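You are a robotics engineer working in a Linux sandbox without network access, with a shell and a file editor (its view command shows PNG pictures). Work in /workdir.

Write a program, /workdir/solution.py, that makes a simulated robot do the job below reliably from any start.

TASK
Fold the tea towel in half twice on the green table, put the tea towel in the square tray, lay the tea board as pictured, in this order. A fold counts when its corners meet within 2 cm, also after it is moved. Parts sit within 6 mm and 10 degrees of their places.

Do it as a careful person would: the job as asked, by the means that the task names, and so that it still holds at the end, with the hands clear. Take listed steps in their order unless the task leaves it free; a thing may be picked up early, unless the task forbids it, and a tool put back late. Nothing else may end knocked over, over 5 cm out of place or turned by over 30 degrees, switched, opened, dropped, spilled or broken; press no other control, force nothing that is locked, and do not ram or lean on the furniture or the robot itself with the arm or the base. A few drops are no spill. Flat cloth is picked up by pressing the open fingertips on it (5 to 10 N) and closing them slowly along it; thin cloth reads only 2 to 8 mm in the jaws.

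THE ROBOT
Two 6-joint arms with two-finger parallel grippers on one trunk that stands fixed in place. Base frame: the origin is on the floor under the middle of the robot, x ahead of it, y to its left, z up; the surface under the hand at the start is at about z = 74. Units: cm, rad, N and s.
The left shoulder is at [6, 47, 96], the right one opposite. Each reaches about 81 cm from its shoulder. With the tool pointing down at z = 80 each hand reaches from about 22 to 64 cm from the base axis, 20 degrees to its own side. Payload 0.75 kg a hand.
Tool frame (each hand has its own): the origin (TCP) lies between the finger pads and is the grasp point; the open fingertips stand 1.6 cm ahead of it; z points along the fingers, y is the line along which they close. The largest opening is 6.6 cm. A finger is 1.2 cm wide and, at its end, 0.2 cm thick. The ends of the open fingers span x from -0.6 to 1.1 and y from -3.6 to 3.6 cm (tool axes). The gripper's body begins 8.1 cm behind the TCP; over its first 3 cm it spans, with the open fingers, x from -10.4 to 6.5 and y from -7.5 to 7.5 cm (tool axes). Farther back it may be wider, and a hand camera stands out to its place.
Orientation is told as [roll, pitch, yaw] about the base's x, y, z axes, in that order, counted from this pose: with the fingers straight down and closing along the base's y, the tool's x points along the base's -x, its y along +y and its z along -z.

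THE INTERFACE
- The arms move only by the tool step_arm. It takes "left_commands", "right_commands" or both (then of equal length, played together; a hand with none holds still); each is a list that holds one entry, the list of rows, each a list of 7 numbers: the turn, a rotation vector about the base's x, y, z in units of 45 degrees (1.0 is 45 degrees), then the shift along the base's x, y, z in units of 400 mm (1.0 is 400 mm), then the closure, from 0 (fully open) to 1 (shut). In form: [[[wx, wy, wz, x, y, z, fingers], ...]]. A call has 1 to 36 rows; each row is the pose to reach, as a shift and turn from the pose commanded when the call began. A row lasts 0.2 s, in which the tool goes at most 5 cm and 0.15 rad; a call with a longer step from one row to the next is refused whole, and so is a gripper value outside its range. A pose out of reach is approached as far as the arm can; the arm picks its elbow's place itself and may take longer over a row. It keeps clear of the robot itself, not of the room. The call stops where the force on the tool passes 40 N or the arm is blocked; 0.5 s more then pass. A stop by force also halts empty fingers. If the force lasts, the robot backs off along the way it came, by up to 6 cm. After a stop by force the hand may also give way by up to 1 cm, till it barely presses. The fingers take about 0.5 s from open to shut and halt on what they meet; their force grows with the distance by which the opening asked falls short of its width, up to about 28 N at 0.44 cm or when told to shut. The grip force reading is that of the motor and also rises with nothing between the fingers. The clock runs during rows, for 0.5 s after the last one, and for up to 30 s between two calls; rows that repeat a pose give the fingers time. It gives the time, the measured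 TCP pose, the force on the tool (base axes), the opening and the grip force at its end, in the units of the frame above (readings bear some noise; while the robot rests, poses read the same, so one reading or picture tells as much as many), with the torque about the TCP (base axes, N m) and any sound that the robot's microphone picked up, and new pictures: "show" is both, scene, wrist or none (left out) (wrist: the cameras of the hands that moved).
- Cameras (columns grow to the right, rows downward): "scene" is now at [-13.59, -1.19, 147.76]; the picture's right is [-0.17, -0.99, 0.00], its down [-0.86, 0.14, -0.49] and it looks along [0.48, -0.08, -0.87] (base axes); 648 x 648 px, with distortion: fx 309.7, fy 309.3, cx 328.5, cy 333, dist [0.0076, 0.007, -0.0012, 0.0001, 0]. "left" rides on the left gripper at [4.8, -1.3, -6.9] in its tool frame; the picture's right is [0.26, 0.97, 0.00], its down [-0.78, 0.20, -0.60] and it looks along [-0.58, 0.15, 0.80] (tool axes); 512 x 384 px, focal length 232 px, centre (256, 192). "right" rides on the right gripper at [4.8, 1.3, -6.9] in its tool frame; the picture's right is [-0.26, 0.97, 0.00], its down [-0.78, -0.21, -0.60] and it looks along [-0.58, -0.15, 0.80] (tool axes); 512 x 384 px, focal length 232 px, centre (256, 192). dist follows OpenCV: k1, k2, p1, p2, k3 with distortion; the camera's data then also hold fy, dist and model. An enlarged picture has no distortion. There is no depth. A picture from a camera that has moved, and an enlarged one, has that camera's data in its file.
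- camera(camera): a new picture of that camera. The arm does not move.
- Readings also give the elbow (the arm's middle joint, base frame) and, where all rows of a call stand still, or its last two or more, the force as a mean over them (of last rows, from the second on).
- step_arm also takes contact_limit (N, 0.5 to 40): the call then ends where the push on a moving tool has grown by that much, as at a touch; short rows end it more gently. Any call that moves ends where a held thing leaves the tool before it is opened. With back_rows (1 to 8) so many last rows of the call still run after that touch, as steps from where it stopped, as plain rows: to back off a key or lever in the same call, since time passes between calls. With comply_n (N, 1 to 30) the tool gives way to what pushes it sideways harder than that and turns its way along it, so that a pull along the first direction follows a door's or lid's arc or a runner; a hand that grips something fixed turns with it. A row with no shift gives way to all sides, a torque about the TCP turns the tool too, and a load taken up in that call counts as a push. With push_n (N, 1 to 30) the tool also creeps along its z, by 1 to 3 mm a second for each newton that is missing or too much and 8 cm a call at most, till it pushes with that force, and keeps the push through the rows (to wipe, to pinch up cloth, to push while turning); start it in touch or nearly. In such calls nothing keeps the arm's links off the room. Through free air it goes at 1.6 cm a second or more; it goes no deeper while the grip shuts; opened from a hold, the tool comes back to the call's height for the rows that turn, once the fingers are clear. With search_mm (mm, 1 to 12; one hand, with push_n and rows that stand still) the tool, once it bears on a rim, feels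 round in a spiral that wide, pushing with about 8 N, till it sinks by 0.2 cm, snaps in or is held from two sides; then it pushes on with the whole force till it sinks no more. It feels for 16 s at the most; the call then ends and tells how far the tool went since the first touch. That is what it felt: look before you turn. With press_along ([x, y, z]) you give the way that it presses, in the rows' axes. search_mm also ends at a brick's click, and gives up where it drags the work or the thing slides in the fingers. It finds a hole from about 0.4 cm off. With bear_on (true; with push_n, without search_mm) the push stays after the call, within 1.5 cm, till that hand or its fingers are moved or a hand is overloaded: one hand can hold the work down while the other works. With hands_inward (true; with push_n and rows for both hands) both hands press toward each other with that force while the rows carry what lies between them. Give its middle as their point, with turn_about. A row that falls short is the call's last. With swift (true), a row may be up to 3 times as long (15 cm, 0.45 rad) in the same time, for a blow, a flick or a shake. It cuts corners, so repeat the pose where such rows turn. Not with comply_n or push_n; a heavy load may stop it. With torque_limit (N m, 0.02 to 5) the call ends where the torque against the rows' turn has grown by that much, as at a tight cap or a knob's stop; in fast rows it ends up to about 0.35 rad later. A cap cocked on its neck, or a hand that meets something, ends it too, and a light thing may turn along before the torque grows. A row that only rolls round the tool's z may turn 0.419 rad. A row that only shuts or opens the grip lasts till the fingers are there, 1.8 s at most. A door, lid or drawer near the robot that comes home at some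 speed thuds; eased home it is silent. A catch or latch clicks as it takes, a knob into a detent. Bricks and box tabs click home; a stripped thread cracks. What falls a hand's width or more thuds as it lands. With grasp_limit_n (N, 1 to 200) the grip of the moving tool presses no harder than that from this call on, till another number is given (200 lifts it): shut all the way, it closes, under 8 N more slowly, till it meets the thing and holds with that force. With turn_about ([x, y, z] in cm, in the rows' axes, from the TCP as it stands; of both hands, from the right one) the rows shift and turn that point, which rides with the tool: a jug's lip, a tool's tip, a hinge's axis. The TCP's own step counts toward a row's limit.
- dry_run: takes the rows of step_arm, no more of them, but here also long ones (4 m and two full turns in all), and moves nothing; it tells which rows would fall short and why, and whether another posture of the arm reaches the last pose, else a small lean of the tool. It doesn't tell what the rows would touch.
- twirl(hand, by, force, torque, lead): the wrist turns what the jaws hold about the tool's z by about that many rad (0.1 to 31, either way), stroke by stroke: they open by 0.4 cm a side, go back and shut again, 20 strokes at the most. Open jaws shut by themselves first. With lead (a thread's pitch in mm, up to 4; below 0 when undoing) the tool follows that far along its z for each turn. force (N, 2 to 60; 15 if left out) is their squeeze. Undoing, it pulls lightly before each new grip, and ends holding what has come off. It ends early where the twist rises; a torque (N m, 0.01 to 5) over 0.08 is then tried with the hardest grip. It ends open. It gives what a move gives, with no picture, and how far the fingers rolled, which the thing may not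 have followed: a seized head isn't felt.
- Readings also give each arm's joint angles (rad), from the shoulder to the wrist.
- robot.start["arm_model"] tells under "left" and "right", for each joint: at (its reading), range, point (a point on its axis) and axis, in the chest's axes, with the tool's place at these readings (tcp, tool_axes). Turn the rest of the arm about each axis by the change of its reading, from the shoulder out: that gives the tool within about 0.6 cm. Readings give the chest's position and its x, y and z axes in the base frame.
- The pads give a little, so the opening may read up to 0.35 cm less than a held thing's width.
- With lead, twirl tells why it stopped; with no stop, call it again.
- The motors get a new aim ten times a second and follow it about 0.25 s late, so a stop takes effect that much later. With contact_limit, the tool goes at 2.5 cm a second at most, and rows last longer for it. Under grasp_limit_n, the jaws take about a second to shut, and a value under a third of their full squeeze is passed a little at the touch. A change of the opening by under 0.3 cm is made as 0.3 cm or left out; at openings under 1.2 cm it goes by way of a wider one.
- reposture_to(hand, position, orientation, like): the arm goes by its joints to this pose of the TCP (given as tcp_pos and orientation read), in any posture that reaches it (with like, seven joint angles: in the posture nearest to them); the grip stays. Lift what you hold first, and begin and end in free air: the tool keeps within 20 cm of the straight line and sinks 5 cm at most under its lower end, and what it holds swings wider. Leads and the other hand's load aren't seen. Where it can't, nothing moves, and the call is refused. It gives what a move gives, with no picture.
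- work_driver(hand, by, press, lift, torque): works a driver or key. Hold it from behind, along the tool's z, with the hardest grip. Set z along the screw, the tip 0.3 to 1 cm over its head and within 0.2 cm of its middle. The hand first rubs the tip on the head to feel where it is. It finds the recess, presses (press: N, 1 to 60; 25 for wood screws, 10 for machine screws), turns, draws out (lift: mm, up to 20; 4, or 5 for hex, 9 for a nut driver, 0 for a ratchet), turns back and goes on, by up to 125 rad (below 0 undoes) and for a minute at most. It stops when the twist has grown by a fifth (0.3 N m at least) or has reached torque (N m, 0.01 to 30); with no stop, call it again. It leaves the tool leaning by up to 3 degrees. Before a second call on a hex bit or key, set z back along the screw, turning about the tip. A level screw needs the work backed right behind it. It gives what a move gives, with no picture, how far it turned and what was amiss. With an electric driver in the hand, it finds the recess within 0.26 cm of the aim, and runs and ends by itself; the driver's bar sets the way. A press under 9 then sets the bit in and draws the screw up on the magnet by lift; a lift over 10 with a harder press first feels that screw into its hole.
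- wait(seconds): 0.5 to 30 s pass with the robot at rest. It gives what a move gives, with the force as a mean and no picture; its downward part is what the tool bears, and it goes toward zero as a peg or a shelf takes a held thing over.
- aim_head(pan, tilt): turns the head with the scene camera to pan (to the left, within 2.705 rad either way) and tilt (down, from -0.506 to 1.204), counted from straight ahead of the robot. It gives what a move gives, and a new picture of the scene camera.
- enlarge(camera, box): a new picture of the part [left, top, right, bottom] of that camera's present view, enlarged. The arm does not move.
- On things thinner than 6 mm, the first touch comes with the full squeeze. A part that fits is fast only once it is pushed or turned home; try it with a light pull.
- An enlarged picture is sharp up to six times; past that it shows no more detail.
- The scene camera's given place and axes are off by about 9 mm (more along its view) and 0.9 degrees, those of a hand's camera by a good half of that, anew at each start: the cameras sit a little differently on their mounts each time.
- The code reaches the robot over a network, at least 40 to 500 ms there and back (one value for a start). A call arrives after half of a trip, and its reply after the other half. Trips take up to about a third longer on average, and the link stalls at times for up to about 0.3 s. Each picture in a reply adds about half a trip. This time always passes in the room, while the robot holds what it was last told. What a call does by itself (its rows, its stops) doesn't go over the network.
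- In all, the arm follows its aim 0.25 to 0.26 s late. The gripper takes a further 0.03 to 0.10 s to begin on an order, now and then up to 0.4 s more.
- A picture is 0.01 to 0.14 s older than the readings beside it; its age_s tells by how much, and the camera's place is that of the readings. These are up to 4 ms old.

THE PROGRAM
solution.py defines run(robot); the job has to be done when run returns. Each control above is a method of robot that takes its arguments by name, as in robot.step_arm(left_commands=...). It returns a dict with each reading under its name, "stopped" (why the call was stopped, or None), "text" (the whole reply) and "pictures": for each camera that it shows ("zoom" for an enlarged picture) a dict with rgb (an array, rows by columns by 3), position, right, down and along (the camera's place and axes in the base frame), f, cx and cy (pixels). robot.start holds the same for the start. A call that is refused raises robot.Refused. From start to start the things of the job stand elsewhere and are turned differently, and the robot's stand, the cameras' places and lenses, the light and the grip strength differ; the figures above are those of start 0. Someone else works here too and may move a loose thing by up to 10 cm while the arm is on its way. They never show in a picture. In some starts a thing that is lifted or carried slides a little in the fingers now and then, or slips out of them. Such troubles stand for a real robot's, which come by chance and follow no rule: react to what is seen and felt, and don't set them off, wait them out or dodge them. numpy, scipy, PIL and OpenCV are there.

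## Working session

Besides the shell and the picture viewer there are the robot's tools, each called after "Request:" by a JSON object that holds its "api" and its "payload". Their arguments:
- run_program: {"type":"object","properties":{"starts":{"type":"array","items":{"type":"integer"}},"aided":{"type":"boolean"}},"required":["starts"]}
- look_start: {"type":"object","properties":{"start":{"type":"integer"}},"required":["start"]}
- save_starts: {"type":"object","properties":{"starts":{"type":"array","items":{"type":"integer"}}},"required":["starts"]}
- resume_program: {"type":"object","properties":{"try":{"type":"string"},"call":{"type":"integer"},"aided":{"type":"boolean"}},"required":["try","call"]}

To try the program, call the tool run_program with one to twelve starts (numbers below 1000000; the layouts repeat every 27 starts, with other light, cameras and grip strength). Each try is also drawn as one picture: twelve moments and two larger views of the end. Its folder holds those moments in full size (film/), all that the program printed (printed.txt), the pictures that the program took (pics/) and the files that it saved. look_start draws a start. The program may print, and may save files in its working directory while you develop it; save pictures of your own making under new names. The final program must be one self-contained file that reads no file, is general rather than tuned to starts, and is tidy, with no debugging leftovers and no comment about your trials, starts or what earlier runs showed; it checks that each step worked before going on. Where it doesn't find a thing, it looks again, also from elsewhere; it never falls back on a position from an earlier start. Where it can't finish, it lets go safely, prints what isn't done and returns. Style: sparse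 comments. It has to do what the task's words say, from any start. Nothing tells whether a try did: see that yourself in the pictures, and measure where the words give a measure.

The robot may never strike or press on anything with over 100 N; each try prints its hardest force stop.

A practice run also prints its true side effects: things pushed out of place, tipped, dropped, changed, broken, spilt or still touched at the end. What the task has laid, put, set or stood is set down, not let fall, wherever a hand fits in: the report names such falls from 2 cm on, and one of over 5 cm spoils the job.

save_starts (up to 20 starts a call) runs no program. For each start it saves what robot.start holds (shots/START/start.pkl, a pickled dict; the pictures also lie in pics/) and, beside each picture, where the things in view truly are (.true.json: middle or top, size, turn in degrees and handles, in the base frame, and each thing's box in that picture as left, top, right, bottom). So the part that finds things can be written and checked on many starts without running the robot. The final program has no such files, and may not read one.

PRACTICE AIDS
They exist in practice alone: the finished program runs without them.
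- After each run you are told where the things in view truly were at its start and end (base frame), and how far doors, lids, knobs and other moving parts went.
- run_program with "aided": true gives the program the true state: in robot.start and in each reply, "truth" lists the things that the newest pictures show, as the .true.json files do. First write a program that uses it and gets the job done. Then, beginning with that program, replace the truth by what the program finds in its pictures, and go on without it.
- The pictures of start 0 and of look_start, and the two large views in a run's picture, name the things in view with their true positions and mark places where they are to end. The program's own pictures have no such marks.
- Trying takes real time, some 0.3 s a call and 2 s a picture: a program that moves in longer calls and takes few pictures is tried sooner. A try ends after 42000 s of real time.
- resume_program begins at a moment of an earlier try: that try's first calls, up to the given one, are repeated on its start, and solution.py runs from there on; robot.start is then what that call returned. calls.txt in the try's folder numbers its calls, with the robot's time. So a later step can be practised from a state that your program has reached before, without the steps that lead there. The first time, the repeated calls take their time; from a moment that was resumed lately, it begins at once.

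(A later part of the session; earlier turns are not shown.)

```bash
cd /workdir && ls && wc -l src/*.py && cat build.sh
```

```text
L.py
an60.py
body.py
body2.py
body3.py
build.sh
calfit.py
calmod.py
calmod2.py
calplan.py
calrep.py
col.py
cv.py
d1.py
d10.py
d11.py
d12.py
d13.py
d14.py
d2.py
d3.py
d4.py
d5.py
d6.py
d7.py
d8.py
d9.py
data
det.py
dry.py
ed.py
exp
f1log.py
f2.sh
f2abs.py
f2log.py
fake.py
ff.py
fl.py
fr.py
fz.py
kin.py
kinfit.py
last.sh
lg.sh
log.txt
mont.py
names.py
obs.pkl
off.py
p.py
pick.py
pics
plans.py
potp.py
prof.py
r.sh
runs
sc.py
seq.py
sh.py
shots
show_truth.py
sight.pkl
slots
solution.py
src
src_078
start0
t.py
tp.py
tp2.py
tp3.py
tp4.py
tv.py
vis.py
wl.py
wm.py
wm2.py
wm3.py
zones.py
zz.py
   462 src/a_core.py
   195 src/b_board.py
   175 src/c_things.py
   188 src/d_scene.py
   137 src/e_porter.py
   355 src/f_hands.py
   208 src/g_cloth.py
   772 src/h_folder.py
    41 src/i_main.py
  2533 total
#!/bin/bash
# build.sh            -> final; build.sh exp/eN.py -> with dev hooks
cd /workdir
if [ -z "$1" ]; then cat src/*.py > solution.py; else cat src/*.py exp/dev.py "$@" > solution.py; fi
python3 -c "import ast;ast.parse(open('solution.py').read())"
```

```bash
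cd /workdir && cat src/a_core.py
```

```text
"""Fold the tea towel twice, put it in the tray, then lay the tea board. Units: cm, rad, N."""
from dataclasses import dataclass, replace
from functools import cache, cached_property
from itertools import islice, permutations, product

import cv2
import numpy as np
from scipy import ndimage
from scipy.optimize import least_squares
from scipy.sparse import coo_matrix
from scipy.sparse.csgraph import dijkstra
from scipy.spatial.distance import cdist
from scipy.spatial.transform import Rotation

TABLE = 74.0
HANDS = ("left", "right")
SHOULDER = {"left": np.array([6.0, 47.0, 96.0]), "right": np.array([6.0, -47.0, 96.0])}
UPPER_ARM, FOREARM, HAND_LENGTH = 30.585, 30.0, 20.0
TIP = 1.6
JAW = 6.6
UP = np.array([0.0, 0.0, 1.0])
FINGERS_DOWN = np.diag([-1.0, 1.0, -1.0])
FLANGE = np.array([[0.0, 0.0, 1.0], [0.0, 1.0, 0.0], [-1.0, 0.0, 0.0]])
WORK_AREA = (16.0, -70.0), (90.0, 56.0)
PARK = {"left": np.array([30.0, 45.0, 104.0]), "right": np.array([26.0, -52.0, 104.0])}


class Trouble(Exception):
    """A step did not work out."""


# ---------------------------------------------------------------- geometry

def norm(v):
    return np.linalg.norm(v, axis=-1)


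def unit(v):
    return v / np.maximum(norm(v), 1e-9)[..., None]


def wrap(angle):
    return (angle + np.pi) % (2 * np.pi) - np.pi


def heading(angle):
    return np.stack([np.cos(angle), np.sin(angle)], -1)


def angle_of(v):
    return np.arctan2(v[..., 1], v[..., 0])


def left_of(direction):
    return np.stack([-direction[..., 1], direction[..., 0]], -1)


def at(xy, z):
    xy = np.asarray(xy, float)[..., :2]
    return np.concatenate([xy, np.broadcast_to(z, xy.shape[:-1])[..., None]], -1)


def turn(vector):
    return cv2.Rodrigues(np.array(vector, float))[0]


def turn_vector(matrix):
    return Rotation.from_matrix(matrix).as_rotvec()


def rx(a):
    return turn([a, 0, 0])


def ry(a):
    return turn([0, a, 0])


def rz(a):
    return turn([0, 0, a])


def tool(yaw, lean=0.0, toward=0.0):
    """Tool axes: turned by yaw about the vertical, then the fingers leant toward a heading."""
    return turn([lean * np.sin(toward), -lean * np.cos(toward), 0]) @ rz(yaw) @ FINGERS_DOWN


def bearing(hand, point):
    return angle_of(np.asarray(point)[:2] - SHOULDER[hand][:2])


def lean_and_yaw(hand, position, axes):
    """Split tool axes into a lean vector and a yaw on the branch that the wrist can roll to."""
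    side = np.cross(-UP, axes[:, 2])
    lean = unit(side) * np.arctan2(norm(side), -axes[2, 2])
    yaw = angle_of((turn(-lean) @ axes @ FINGERS_DOWN)[:, 0])
    q = inverse(hand, position, axes)
    middle = q[0] - 0.3 * q[5]
    return np.append(lean[:2], middle + wrap(yaw - middle))


def forward(hand, q):
    waist = rz(q[0])
    forearm = waist @ ry(q[1] + q[2] - np.pi / 2)
    wrist = SHOULDER[hand] + UPPER_ARM * (waist @ ry(q[1]))[:, 2] + FOREARM * forearm[:, 0]
    axes = forearm @ rx(q[3]) @ ry(q[4]) @ rx(q[5]) @ FLANGE
    return wrist + HAND_LENGTH * axes[:, 2], axes


def inverse(hand, position, axes):
    wrist = position - HAND_LENGTH * axes[:, 2] - SHOULDER[hand]
    waist = angle_of(wrist)
    cosine = (wrist @ wrist - UPPER_ARM ** 2 - FOREARM ** 2) / (2 * UPPER_ARM * FOREARM)
    elbow = np.arccos(np.clip(cosine, -1, 1))
    shoulder = (np.arctan2(norm(wrist[:2]), wrist[2])
                - np.arctan2(FOREARM * np.sin(elbow), UPPER_ARM + FOREARM * np.cos(elbow)))
    m = (rz(waist) @ ry(shoulder + elbow - np.pi / 2)).T @ axes @ FLANGE.T
    return np.array([waist, shoulder, elbow, np.arctan2(m[1, 0], -m[2, 0]),
                     np.arccos(np.clip(m[0, 0], -1, 1)), np.arctan2(m[0, 1], m[0, 2])])


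# An arm's errors: six encoder offsets, turn and shift of its camera, shift and tilt of its base, the shoulder's sag.
ARM_SPREAD = np.r_[0.012, 0.008, 0.008, 0.04, 0.03, 0.05, [0.007] * 3, [0.4] * 3, 0.45, 0.25, 0.12, 0.003, 0.003, 0.001]
ARM_USUAL = np.r_[np.zeros(17), 0.0015]


def joint_errors(q, errors):
    moment = np.sin(q[1]) + 0.7 * np.sin(q[1] + q[2]) + 0.2 * np.sin(q[1] + q[2] + q[4])
    return errors[:6] + [0, errors[17] * moment, 0, 0, 0, 0]


def true_pose(hand, position, axes, errors):
    q = inverse(hand, position, axes)
    position, axes = forward(hand, q + joint_errors(q, errors))
    tilt = turn([errors[15], errors[16], 0])
    return SHOULDER[hand] + errors[12:15] + tilt @ (position - SHOULDER[hand]), tilt @ axes


def nominal_pose(hand, position, axes, errors):
    tilt = turn([errors[15], errors[16], 0]).T
    q = inverse(hand, SHOULDER[hand] + tilt @ (position - SHOULDER[hand] - errors[12:15]), tilt @ axes)
    return forward(hand, q - joint_errors(q, errors))


def friction(q):
    """How far each joint trails its aim while it slides."""
    return np.array([0.0027, 0.0128 + 0.0116 * abs(np.sin(q[1])), 0.008, 0.0015, 0.004, 0.0026])


def sag(q):
    return np.array([0.0, 0.03 * np.sin(q[1]), 0.0, 0.0, 0.0, 0.0])


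def within_limits(aims):
    """Split the steps of all hands where one is too long for a row."""
    split = {hand: rows[:1] for hand, rows in aims.items()}
    for k in range(len(next(iter(aims.values()))) - 1):
        steps = {hand: (rows[k + 1][0] - rows[k][0], turn_vector(rows[k + 1][1] @ rows[k][1].T))
                 for hand, rows in aims.items()}
        count = 1 + int(max(max(norm(shift) / 4.9, norm(spin) / 0.147) for shift, spin in steps.values()))
        for hand, (shift, spin) in steps.items():
            position, axes, _ = aims[hand][k]
            split[hand] += [(position + part * shift, turn(part * spin) @ axes, aims[hand][k + 1][2])
                            for part in np.arange(1, count + 1) / count]
    return split


def strain(hand, position, axes, twist=1.0):
    """How near a pose is to the arm's limits: 0 is easy, above 1 is out of reach."""
    q = inverse(hand, position, axes)
    stretch = norm(position - HAND_LENGTH * axes[:, 2] - SHOULDER[hand])
    return max(0.0, (stretch - 55) / 4.3, (21 - stretch) / 4, (q[1] - 1.25) / 0.14, (abs(q[3]) - twist) / 0.6,
               (q[4] - 1.8) / 0.27, (0.45 - q[4]) / 0.25, (abs(q[5]) - 2.0 - 0.2 * twist) / 0.6)


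def lean_to_reach(hand, point, stretch=58.0):
    """The least outward lean that brings the TCP to a point."""
    toward = bearing(hand, point)
    for lean in np.arange(0, 1.3, 0.02):
        if norm(point - HAND_LENGTH * tool(0, lean, toward)[:, 2] - SHOULDER[hand]) < stretch:
            break
    return lean


# ---------------------------------------------------------------- pictures

class View:
    """A picture with its pinhole camera; axes holds right, down and along as columns."""

    def __init__(self, rgb, f, centre, position, axes, green=None):
        self.rgb, self.f, self.centre = rgb, f, np.asarray(centre, float)
        self.position, self.axes, self.green = position, axes, green

    @classmethod
    def of(cls, picture):
        u, _, v = np.linalg.svd(np.stack([picture[k] for k in ("right", "down", "along")], 1))
        return cls(picture["rgb"], picture["f"], [picture["cx"] - 0.5, picture["cy"] - 0.5],
                   np.array(picture["position"], float), u @ v)

    def placed(self, position, axes, green=None):
        return View(self.rgb, self.f, self.centre, position, axes, green)

    def table_colour(self):
        colours = Grid(*WORK_AREA, 0.5).rectify(self, self.rgb, TABLE).reshape(-1, 3).astype(np.float32)
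        red, green, blue = colours.T
        return np.median(colours[(2 * green > 1.06 * (red + blue)) & (green > 0.95 * red) & (green > 40)], 0) + 2

    @cached_property
    def levels(self):
        """Log colours, with the green table at zero."""
        return np.log((cv2.GaussianBlur(self.rgb.astype(np.float32), (0, 0), 1.0) + 2) / self.green)

    @cached_property
    def tones(self):
        light = self.levels[..., 1]
        red, blue = self.levels[..., 0] - light, self.levels[..., 2] - light
        grey = (red > 0.06) & (red < 0.3) & (blue > -0.08) & (blue < 0.3)
        clay = (red > 0.4) & (red + blue > 0.33)
        cloth = (red + blue > 0.12) & (red < 0.26) & (blue > 0.0)
        masks = {"green": np.hypot(red, blue) < 0.085, "clay": clay, "dark clay": clay & (light < -1.45),
                 "wood": (blue < -0.25) & (np.abs(red + blue) < 0.2), "white": grey & (light > -0.45),
                 "steel": grey | ((light < -1.2) & (red < 0.4) & (blue > -0.1)), "cloth": cloth,
                 "blue": cloth & (blue > 0.125), "navy": cloth & (blue > 0.33), "lit": light > -0.4,
                 "seen": self.rgb.max(-1) > 0}
        return {name: mask.astype(np.float32) for name, mask in masks.items()}

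    def project(self, points):
        local = (points - self.position) @ self.axes
        return self.centre + self.f * local[..., :2] / np.maximum(local[..., 2:], 0.1)

    def ray(self, pixels):
        return at((np.asarray(pixels) - self.centre) / self.f, 1.0) @ self.axes.T

    def on_plane(self, pixels, z):
        rays = self.ray(pixels)
        return self.position + rays * ((z - self.position[2]) / np.minimum(rays[..., 2:], -1e-3))

    def pixels_per_cm(self, points):
        return self.f / np.maximum((points - self.position) @ self.axes[:, 2], 0.1)

    def inside(self, pixels, margin=1):
        return np.all((pixels >= margin) & (pixels < np.array(self.rgb.shape[1::-1]) - 1 - margin), -1)


def sample(image, pixels):
    pixels = np.asarray(pixels, np.float32)
    return cv2.remap(image, pixels[..., 0], pixels[..., 1], cv2.INTER_LINEAR)


def disc(radius):
    size = 2 * int(round(radius)) + 1
    return cv2.getStructuringElement(cv2.MORPH_ELLIPSE, (size, size))


def grown(mask, radius):
    return cv2.dilate(np.uint8(mask), disc(radius)) > 0


def shrunk(mask, radius):
    return cv2.erode(np.uint8(mask), disc(radius)) > 0


class Grid:
    """A patch of a level plane as an array: rows along x, columns along y."""

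    def __init__(self, low, high, step):
        self.low, self.step = np.asarray(low, float), step
        axes = [np.arange(a, b, step) for a, b in zip(low, high)]
        self.xy = np.stack(np.meshgrid(*axes, indexing="ij"), -1)
        self.shape = self.xy.shape[:2]

    def rectify(self, view, image, z):
        return sample(image, view.project(at(self.xy, z)))

    def read(self, image, xy):
        index = (np.asarray(xy)[..., :2] - self.low) / self.step
        flat = ndimage.map_coordinates(image, index.reshape(-1, 2).T, order=1)
        return flat.reshape(index.shape[:-1])

    def index(self, xy):
        index = np.round((np.asarray(xy)[..., :2] - self.low) / self.step).astype(int)
        return tuple(np.moveaxis(np.clip(index, 0, np.array(self.shape) - 1), -1, 0))

    def distance_to(self, mask):
        return cv2.distanceTransform(np.uint8(~mask), cv2.DIST_L2, cv2.DIST_MASK_PRECISE).clip(0, 1e3) * self.step

    def outline(self, mask):
        return self.low + self.step * cv2.convexHull(np.argwhere(mask).astype(np.int32))[:, 0]

    def peak(self, image):
        return self.xy[np.unravel_index(np.argmax(image), self.shape)]

    def ring_mean(self, image, inner, outer):
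        n = int(outer / self.step) + 1
        radius = np.hypot(*np.mgrid[-n:n + 1, -n:n + 1]) * self.step
        kernel = ((radius >= inner) & (radius <= outer)).astype(np.float32)
        return cv2.filter2D(image.astype(np.float32), -1, kernel / kernel.sum(), borderType=cv2.BORDER_CONSTANT)


# ---------------------------------------------------------------- the robot

class Rig:
    """The robot in true coordinates: readings and commands pass through the calibration."""

    def __init__(self, robot):
        self.robot, self.reading = robot, robot.start
        self.errors = {hand: ARM_USUAL for hand in HANDS}
        self.head_errors = np.zeros(6)
        self.closure = {hand: 0.0 for hand in HANDS}
        self.aim = {hand: self.joints(hand) - sag(self.joints(hand)) for hand in HANDS}
        self.lens = {name: View.of(picture) for name, picture in robot.start["pictures"].items()}
        self.green = {name: view.table_colour() for name, view in self.lens.items()}
        self.mount = {}
        for hand in HANDS:
            position, axes = self.read_pose(hand)
            self.mount[hand] = (axes.T @ (self.lens[hand].position - position), axes.T @ self.lens[hand].axes)

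    def read_pose(self, hand):
        axes = Rotation.from_euler("xyz", self.reading[hand + "_orientation"]).as_matrix() @ FINGERS_DOWN
        return np.array(self.reading[hand + "_tcp_pos"]), axes

    def pose(self, hand):
        return true_pose(hand, *self.read_pose(hand), self.errors[hand])

    def position(self, hand):
        return self.pose(hand)[0]

    def axes(self, hand):
        return self.pose(hand)[1]

    def opening(self, hand):
        return self.reading[hand + "_opening"]

    def true_camera(self, camera, view, errors=None):
        """Where a camera really is, given the place that came with its picture."""
        if camera == "scene":
            errors = self.head_errors if errors is None else errors
            return view.position + errors[3:], turn(errors[:3]) @ view.axes
        errors = self.errors[camera] if errors is None else errors
        offset, turned = self.mount[camera]
        axes = view.axes @ turned.T
        position, axes = true_pose(camera, view.position - axes @ offset, axes, errors)
        return position + axes @ (offset + errors[9:12]), axes @ turned @ turn(errors[6:9])

    def calibrated(self, camera, view):
        return view.placed(*self.true_camera(camera, view), self.green[camera])

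    def camera_now(self, camera):
        lens = self.lens[camera]
        if camera != "scene":
            position, axes = self.read_pose(camera)
            lens = lens.placed(position + axes @ self.mount[camera][0], axes @ self.mount[camera][1])
        return self.calibrated(camera, lens)

    def aim_head(self, pan, tilt):
        self.reading = self.robot.aim_head(pan=pan, tilt=tilt)
        self.lens["scene"] = View.of(self.reading["pictures"]["scene"])

    def raw_look(self, camera, points, margin=0.0):
        """A picture enlarged on some points, with a margin in cm round them."""
        lens = self.camera_now(camera)
        size = np.array(lens.rgb.shape[1::-1])
        points = np.reshape(points, (-1, 3))
        pixels, pad = lens.project(points), margin * lens.pixels_per_cm(points)[:, None]
        low, high = (pixels - pad).min(0), (pixels + pad).max(0)
        box = size * np.clip(np.max((high - low) / size), 1 / 6, 1)
        if box[0] > 0.9 * size[0] and camera != "scene":
            return View.of(self.robot.camera(camera=camera)["pictures"][camera])
        corner = np.clip((low + high - box) / 2, 0, size - box)
        reply = self.robot.enlarge(camera=camera, box=[int(v) for v in (*corner, *(corner + box))])
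        return View.of(reply["pictures"]["zoom"])

    def look(self, camera, points, margin=0.0):
        return self.calibrated(camera, self.raw_look(camera, points, margin))

    def raw_panorama(self):
        """The whole work area as one sharp picture of the scene camera."""
        tiles = [self.raw_look("scene", at([[21, y + 19], [21, y - 19], [96, y]], TABLE), 2) for y in (-44, -6, 32)]
        f = max(tile.f for tile in tiles)
        lows = [-tile.centre * f / tile.f for tile in tiles]
        highs = [low + np.array(tile.rgb.shape[1::-1]) * f / tile.f for low, tile in zip(lows, tiles)]
        origin = np.min(lows, 0)
        size = tuple((np.max(highs, 0) - origin).astype(int).tolist())
        canvas = np.zeros((size[1], size[0], 3), np.uint8)
        for tile, low in zip(tiles, lows):
            affine = np.c_[np.eye(2) * f / tile.f, low - origin]
            covered = cv2.warpAffine(np.full(tile.rgb.shape[:2], 255, np.uint8), affine, size) == 255
            canvas[covered] = cv2.warpAffine(tile.rgb, affine, size)[covered]
        return View(canvas, f, -origin, tiles[0].position, tiles[0].axes)

    def joints(self, hand):
        return inverse(hand, *self.read_pose(hand))

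    def play(self, tracks, **options):
        """Run rows of true (position, axes, closure) for one or both hands; tells why it stopped."""
        before = {hand: self.joints(hand) for hand in tracks}
        aims, ends = {}, {}
        for hand, rows in tracks.items():
            q = before[hand]
            slack = np.clip(q - sag(q) - self.aim[hand], -friction(q), friction(q))
            aims[hand] = [(*forward(hand, q - slack - sag(q)), self.closure[hand])]
            for position, axes, closure in rows:
                last, q = q, inverse(hand, *nominal_pose(hand, position, axes, self.errors[hand]))
                slack = np.clip(slack - 8 * wrap(q - last), -friction(q), friction(q))
                aims[hand].append((*forward(hand, q - slack - sag(q)), closure))
            ends[hand] = q, slack
        stopped = self.send(within_limits(aims), options)
        for hand in tracks:
            q, (end, slack) = self.joints(hand), ends[hand]
            slid = (np.abs(q - before[hand]) > 0.004) & (np.abs(slack) >= friction(end)) | ("push_n" in options)
            self.aim[hand] = q - sag(q) - np.clip(slack + ~slid * (q - end), -friction(q), friction(q))
        return stopped

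    def send(self, aims, options):
        for first in range(0, len(next(iter(aims.values()))) - 1, 36):
            commands = {}
            for hand, rows in aims.items():
                (position, axes, _), *rows = rows[first:first + 37]
                commands[hand + "_commands"] = [[
                    [*(turn_vector(a @ axes.T) / (np.pi / 4)).tolist(), *((p - position) / 40).tolist(),
                     float(np.clip(closure, 0, 1))] for p, a, closure in rows]]
                self.closure[hand] = rows[-1][2]
            self.reading = self.robot.step_arm(**commands, **options)
            if self.reading["stopped"]:
                return self.reading["stopped"]
        return None

    def move(self, goals, speed=4.2, spin=0.125, rows=1, **options):
        """Go through waypoints (position, axes, opening) in straight lines; None keeps a value."""
        state = {}
        for hand in goals:
            position, axes = self.pose(hand)
            state[hand] = np.r_[position, lean_and_yaw(hand, position, axes), self.closure[hand]]
        tracks = {hand: [] for hand in goals}
        for waypoints in zip(*goals.values()):
            ends = {}
            for hand, (position, axes, opening) in zip(goals, waypoints):
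                end = ends[hand] = state[hand].copy()
                if position is not None:
                    end[:3] = position
                if axes is not None:
                    end[3:6] = lean_and_yaw(hand, end[:3], axes)
                if opening is not None:
                    end[6] = 1 - opening / JAW
            count = int(np.ceil(max(rows, *(max(norm((ends[h] - state[h])[:3]) / speed,
                                                norm((ends[h] - state[h])[3:6]) / spin) for h in goals))))
            for hand in goals:
                for s in np.linspace(state[hand], ends[hand], count + 1)[1:]:
                    tracks[hand].append((s[:3], turn([s[3], s[4], 0]) @ tool(s[5]), s[6]))
            state = ends
        return self.play(tracks, **options)

    def go(self, hand, position=None, axes=None, opening=None, **options):
        return self.move({hand: [(position, axes, opening)]}, **options)

    def park(self, hands=HANDS):
        goals = {}
        for hand in hands:
            position = self.position(hand)
            raised = at(position, max(position[2], 92))
            goals[hand] = [(raised, None, None), (PARK[hand], tool(bearing(hand, PARK[hand])), JAW)]
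        self.move(goals)
```

```bash
cd /workdir && cat src/g_cloth.py src/i_main.py
```

```text
# ---------------------------------------------------------------- seeing the towel

TOWEL = 28.5
CHECK = 3.45
PACE = 0.25


def printed(u, v):
    """How dark the checks are at places on the towel, counted from its white corner."""
    first, second = (np.clip(0.5 + (0.775 - np.abs((w + 0.45) % CHECK - CHECK / 2)) / 0.2, 0, 1) for w in (u, v))
    return first + second + 1.2 * first * second


def standardised(samples):
    return unit(samples - samples.mean(-1, keepdims=True))


def patch(along, across, step=0.2):
    return Grid((along[0], across[0]), (along[1] + 0.01, across[1] + 0.01), step).xy.reshape(-1, 2)


def crossing(first, second):
    """Where two lines meet, each given as a point and a normal."""
    return np.linalg.solve([first[1], second[1]], [first[0] @ first[1], second[0] @ second[1]])


class Cloth:
    """The towel seen from above: its outline, counter-clockwise, and where that is hem and corner."""

    def __init__(self, view, centre, floor, others, ground):
        self.grid = grid = Grid(centre[:2] - 30, centre[:2] + 30, 0.1)
        red, light, blue = np.moveaxis(grid.rectify(view, view.levels, floor + 0.1), -1, 0)
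        self.ink = blue - red - light
        self.mask = towel_patch(view, grid, others, ground[MAP.index(grid.xy)], floor + 0.1)
        if not self.mask.any():
            raise Trouble("the towel is not in sight")
        contours = cv2.findContours(np.uint8(self.mask.T), cv2.RETR_EXTERNAL, cv2.CHAIN_APPROX_NONE)[0]
        points = grid.low + grid.step * max(contours, key=len)[::-1, 0]
        points = ndimage.gaussian_filter1d(points, 1.5, axis=0, mode="wrap")
        way = np.cumsum(norm(points - np.roll(points, 1, 0)))
        self.outline = np.stack([np.interp(np.arange(way[0], way[-1], PACE), way, v) for v in points.T], 1)
        self.tangents = unit(ndimage.gaussian_filter1d(self.outline, 1 / PACE, axis=0, order=1, mode="wrap"))
        self.middle, self.area = grid.xy[self.mask].mean(0), self.mask.sum() * grid.step ** 2

    def likeness(self, origins, directions, points, patterns):
        """How well patches laid at origins along directions match each pattern, at best over small turns and shifts."""
        best = -1.0
        for angle in (-0.14, -0.07, 0.0, 0.07, 0.14):
            along = heading(angle_of(directions) + angle)[:, None]
            for shift in (-0.15, 0.0, 0.15):
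                xy = origins[:, None] + points[:, :1] * along + (points[:, 1:] + shift) * left_of(along)
                seen = sample(self.ink, (xy - self.grid.low)[..., ::-1] / self.grid.step)
                best = np.maximum(best, standardised(seen) @ standardised(patterns).T)
        return best

    @cached_property
    def hems(self):
        """For each point of the outline, its likeness to the towel's white hem and to its blue one."""
        points = patch((-1.9, 1.9), (0.15, 2.95))
        u, v = points.T
        patterns = [printed(u + phase, depth) for depth in (v, TOWEL - v) for phase in np.arange(16) * CHECK / 16]
        return self.likeness(self.outline, self.tangents, points, np.array(patterns)).reshape(-1, 2, 16).max(-1)

    @cached_property
    def tips(self):
        """The outline's sharp points as (index, turn of the outline there, likeness to a corner of the towel)."""
        arm = int(2.2 / PACE)
        onward, back = (unit(np.roll(self.outline, -k, 0) - self.outline) for k in (arm, -arm))
        bend = wrap(angle_of(onward) - angle_of(-back))
        index = np.flatnonzero((bend > 0.7) & (bend == ndimage.maximum_filter1d(bend, 2 * arm + 1, mode="wrap")))
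        points = patch((0.15, 3.0), (0.15, 3.0))
        u, v = points.T
        patterns = np.array([printed(a, b) for a in (u, TOWEL - u) for b in (v, TOWEL - v)])
        along = heading(angle_of(onward + back)[index] - np.pi / 4)
        match = np.max([self.likeness(self.outline[index] + shift * along, along, points, patterns)
                        for shift in (-0.3, -0.15, 0.0)], (0, 2))
        return list(zip(index, bend[index], match))

    def pairs(self, crosswise=0.0):
        """Pairs of outline points to lift the towel by, the best first: (worth, first, second, known to be taut).

        Points on a hem are better than points on a fold, and best if they lie on the same hem.
        Pairs that lie one ahead of the other are worth so much more as crosswise says.
        """
        count, likeness, kind = len(self.outline), self.hems.max(1), self.hems.argmax(1)
        corners, tips = (np.array([index for index, _, match in self.tips if match > least], int) for least in (0.9, 0.72))
        cramped = 4 - np.min(cdist(self.outline, self.outline[tips]), 1, initial=4)
        first, second = np.mgrid[:count:2, :count:2].reshape(2, -1)
        chord, steps = self.outline[second] - self.outline[first], (second - first) % count
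        length, hem = norm(chord), np.clip((likeness - 0.72) / 0.18, 0, 1)
        askew = sum(np.abs(wrap(angle_of(self.tangents[index]) - angle_of(chord))) for index in (first, second))
        hemmed = np.cumsum(np.tile(likeness > 0.85, 2)) * PACE
        hemmed = hemmed[first + steps] - hemmed[first]
        same = ((kind[first] == kind[second]) & (steps * PACE < 27)
                & np.all((corners - first[:, None]) % count > steps[:, None], 1))
        straight = np.clip(1.2 - askew, 0, 1)
        alone = 5 * hem - 1.2 * cramped
        worth = (0.5 * np.minimum(length, 41 - length) + alone[first] + alone[second]
                 + same * hem[first] * hem[second] * (3 + straight * (5 + 0.3 * np.minimum(hemmed, 20))))
        for start, end in zip(corners, np.roll(corners, -1)):
            whole = (end - start) % count
            if norm(self.outline[end] - self.outline[start]) > max(TOWEL - 3.5, whole * PACE - 3.5):
                worth += 6 * ((first - start) % count + steps < whole)
        worth += crosswise * unit(chord)[:, 0] ** 2
        worth[(length < 8) | (length > 26) | (2 * steps > count)] = -np.inf
        taut = same & (straight == 1) & (hemmed > length - 2)
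        while worth.max(initial=-np.inf) > -np.inf:
            best = np.argmax(worth)
            yield worth[best], first[best], second[best], taut[best]
            worth[np.abs(first - first[best]) + np.abs(second - second[best]) < 2.5 / PACE] = -np.inf

    def side(self, outward, low=-0.35, high=0.35):
        """A line along part of the side that faces a direction, as a point and its outward normal."""
        ahead, aside = self.outline @ outward, self.outline @ left_of(outward)
        share = (aside - aside.min()) / np.ptp(aside) - 0.5
        facing = (share > low) & (share < high) & (self.tangents @ left_of(outward) > 0.7)
        points = self.outline[facing & (ahead > np.max(ahead[facing], initial=-np.inf) - 3)]
        if len(points) < 6:
            raise Trouble("the towel has no straight side")
        dx, dy, x, y = cv2.fitLine(np.float32(points), cv2.DIST_L1, 0, 0.01, 0.01)[:, 0].astype(float)
        normal = np.array([dy, -dx])
        return np.array([x, y]), normal * np.sign(normal @ outward)

    @cached_property
    def corners(self):
        """Where the four sides meet: near left, near right, far right, far left."""
        yaw = wrap(4 * enclosing_box(self.outline)[0][2]) / 4
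        sides = [self.side(heading(yaw + quarter * np.pi / 2)) for quarter in (1, 2, 3, 0)]
        return np.array([crossing(sides[k], sides[(k + 1) % 4]) for k in range(4)])

    def end(self, sense):
        """The left and the right corner of the near (-1) or the far (1) end, from the sides right next to them."""
        ahead = heading(wrap(4 * enclosing_box(self.outline)[0][2]) / 4)
        hem = self.side(sense * ahead, -0.42, 0.42)
        return [crossing(hem, self.side(side * left_of(ahead), *sorted(-side * sense * np.array([0.12, 0.45])))) for side in (1, -1)]

    @cached_property
    def ends(self):
        """For each of the corners, the tip of the outline near it that is most like a corner of the towel."""
        index, _, match = map(np.array, zip(*self.tips))
        return self.outline[index[np.argmax(match - 0.08 * cdist(self.corners, self.outline[index]), 1)]]

    @property
    def is_open(self):
        """Whether it lies spread out but for some pleats."""
        return self.area > 0.76 * TOWEL ** 2 and norm(self.ends - np.roll(self.ends, 1, 0)).min() > TOWEL - 9

    @cached_property
    def ears(self):
        """The corners that are turned over."""
        if not self.is_open:
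            return []
        index, _, match = map(np.array, zip(*self.tips))
        lack = cdist(self.corners, self.outline)
        return [k for k in range(4) if 0.85 < lack[k].min() < 6.5 and not np.any((match > 0.88) & (lack[k, index] < 3.5))]

    def flaws(self, width, length):
        """How far the sides differ from a rectangle's, how far the outline strays, and the worst lack at a corner."""
        corners = self.corners
        sides = np.roll(corners, -1, 0) - corners
        inside = np.min([(self.outline - corner) @ left_of(unit(side)) for corner, side in zip(corners, sides)], 0)
        lack = [norm(self.outline - corner).min() for corner in corners]
        return norm(sides) - [width, length, width, length], np.abs(inside).max(), max(lack)

    def beyond(self, point, outward):
        """How far the side that runs near a point lies beyond it."""
        ahead, aside = ((self.outline - point) @ np.c_[outward, left_of(outward)]).T
        near = ahead[(np.abs(aside) < 2.5) & (np.abs(ahead) < 4)]
        return np.median(near) if len(near) else 0.0

    def evenness(self):
        """The worst local likeness of the top face to one even pattern of checks."""
        inside = shrunk(self.mask, 12)
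        ink = (self.ink - self.ink[inside].mean()) * inside
        yaw = enclosing_box(self.outline)[0][2]
        pattern = 0.0
        for axis in (yaw, yaw + np.pi / 2):
            waves = np.exp(2j * np.pi / CHECK * self.grid.xy[inside] @ heading(axis + np.arange(-0.2, 0.21, 0.02)).T)
            parts = ink[inside] @ waves
            pattern += np.real(waves * np.conj(parts))[:, np.argmax(np.abs(parts))]
        model = np.zeros(ink.shape)
        model[inside] = pattern
        both, first, second = (self.grid.ring_mean(image, 0, 2.6)[inside] for image in (ink * model, ink ** 2, model ** 2))
        return np.min(both / np.sqrt(first * second))

    def whiteness(self, outward):
        """Near 1 if the side that faces a direction is the white hem, near -1 if the opposite one is."""
        facing = self.tangents @ left_of(outward)
        white, blue = np.maximum(self.hems - 0.75, 0).T
        return np.tanh(np.sum((white - blue) * np.sign(facing) * (np.abs(facing) > 0.9)) / 3)

    def halfway(self, near, far, inward):
        """The middle of a side: there a white stripe ends, as counted from the white hem."""
        along, shifts = unit(far - near), np.arange(-1.7, 1.71, 0.05)
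        points = (near + far) / 2 + shifts[:, None] * along
        xy = points[:, None] + np.arange(0.6, 4, 0.1)[:, None] * inward
        rise = np.mean(self.grid.read(self.ink, xy + 0.15 * along) - self.grid.read(self.ink, xy - 0.15 * along), 1)
        middle = points[np.argmax((np.abs(rise) + self.whiteness(-along) * rise) * np.exp(-shifts ** 2 / 3))]
        rim = self.outline[np.argmin(norm(self.outline - middle))]
        return middle + ((rim - middle) @ inward) * inward

    def middle_line(self):
        """The middles of the left and the right side, and the direction from the one to the other."""
        near_left, near_right, far_right, far_left = self.corners
        across = unit(near_right + far_right - near_left - far_left)
        return [self.halfway(near_left, far_left, across), self.halfway(near_right, far_right, -across)], across


# ---------------------------------------------------------------- the job

HEAD_AIMS = ((-0.08, 0.87), (-0.2, 0.92), (0.03, 0.8))


def look_round(rig):
    """Calibrate on the tea board and map the table; where that fails, again with the head turned otherwise."""
    for pan, tilt in HEAD_AIMS:
        rig.park()
        rig.aim_head(pan, tilt)
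        try:
            panorama = rig.raw_panorama()
            return Scene(rig, calibrate(rig, panorama), rig.calibrated("scene", panorama))
        except Trouble as trouble:
            failure = trouble
    raise failure


def give_up(rig):
    """Lower whatever a hand still grips till it touches, and let go."""
    for hand in HANDS:
        if rig.closure[hand] == 1:
            rig.go(hand, at(rig.position(hand), TABLE + 2.5), contact_limit=15)
            rig.go(hand, opening=min(JAW, rig.opening(hand) + 2), rows=3)


def run(robot):
    rig = Rig(robot)
    undone = ["fold the towel twice and put it in the tray", "lay the tea board"]
    try:
        scene = look_round(rig)
        porter = Porter(rig, scene)
        for step in (Folder(rig, scene, porter).fold_and_stow, porter.lay_board):
            step()
            undone.pop(0)
    except (Trouble, robot.Refused) as trouble:
        print(f"Not done: {'; '.join(undone)} ({trouble}).")
        give_up(rig)
    rig.park()
```

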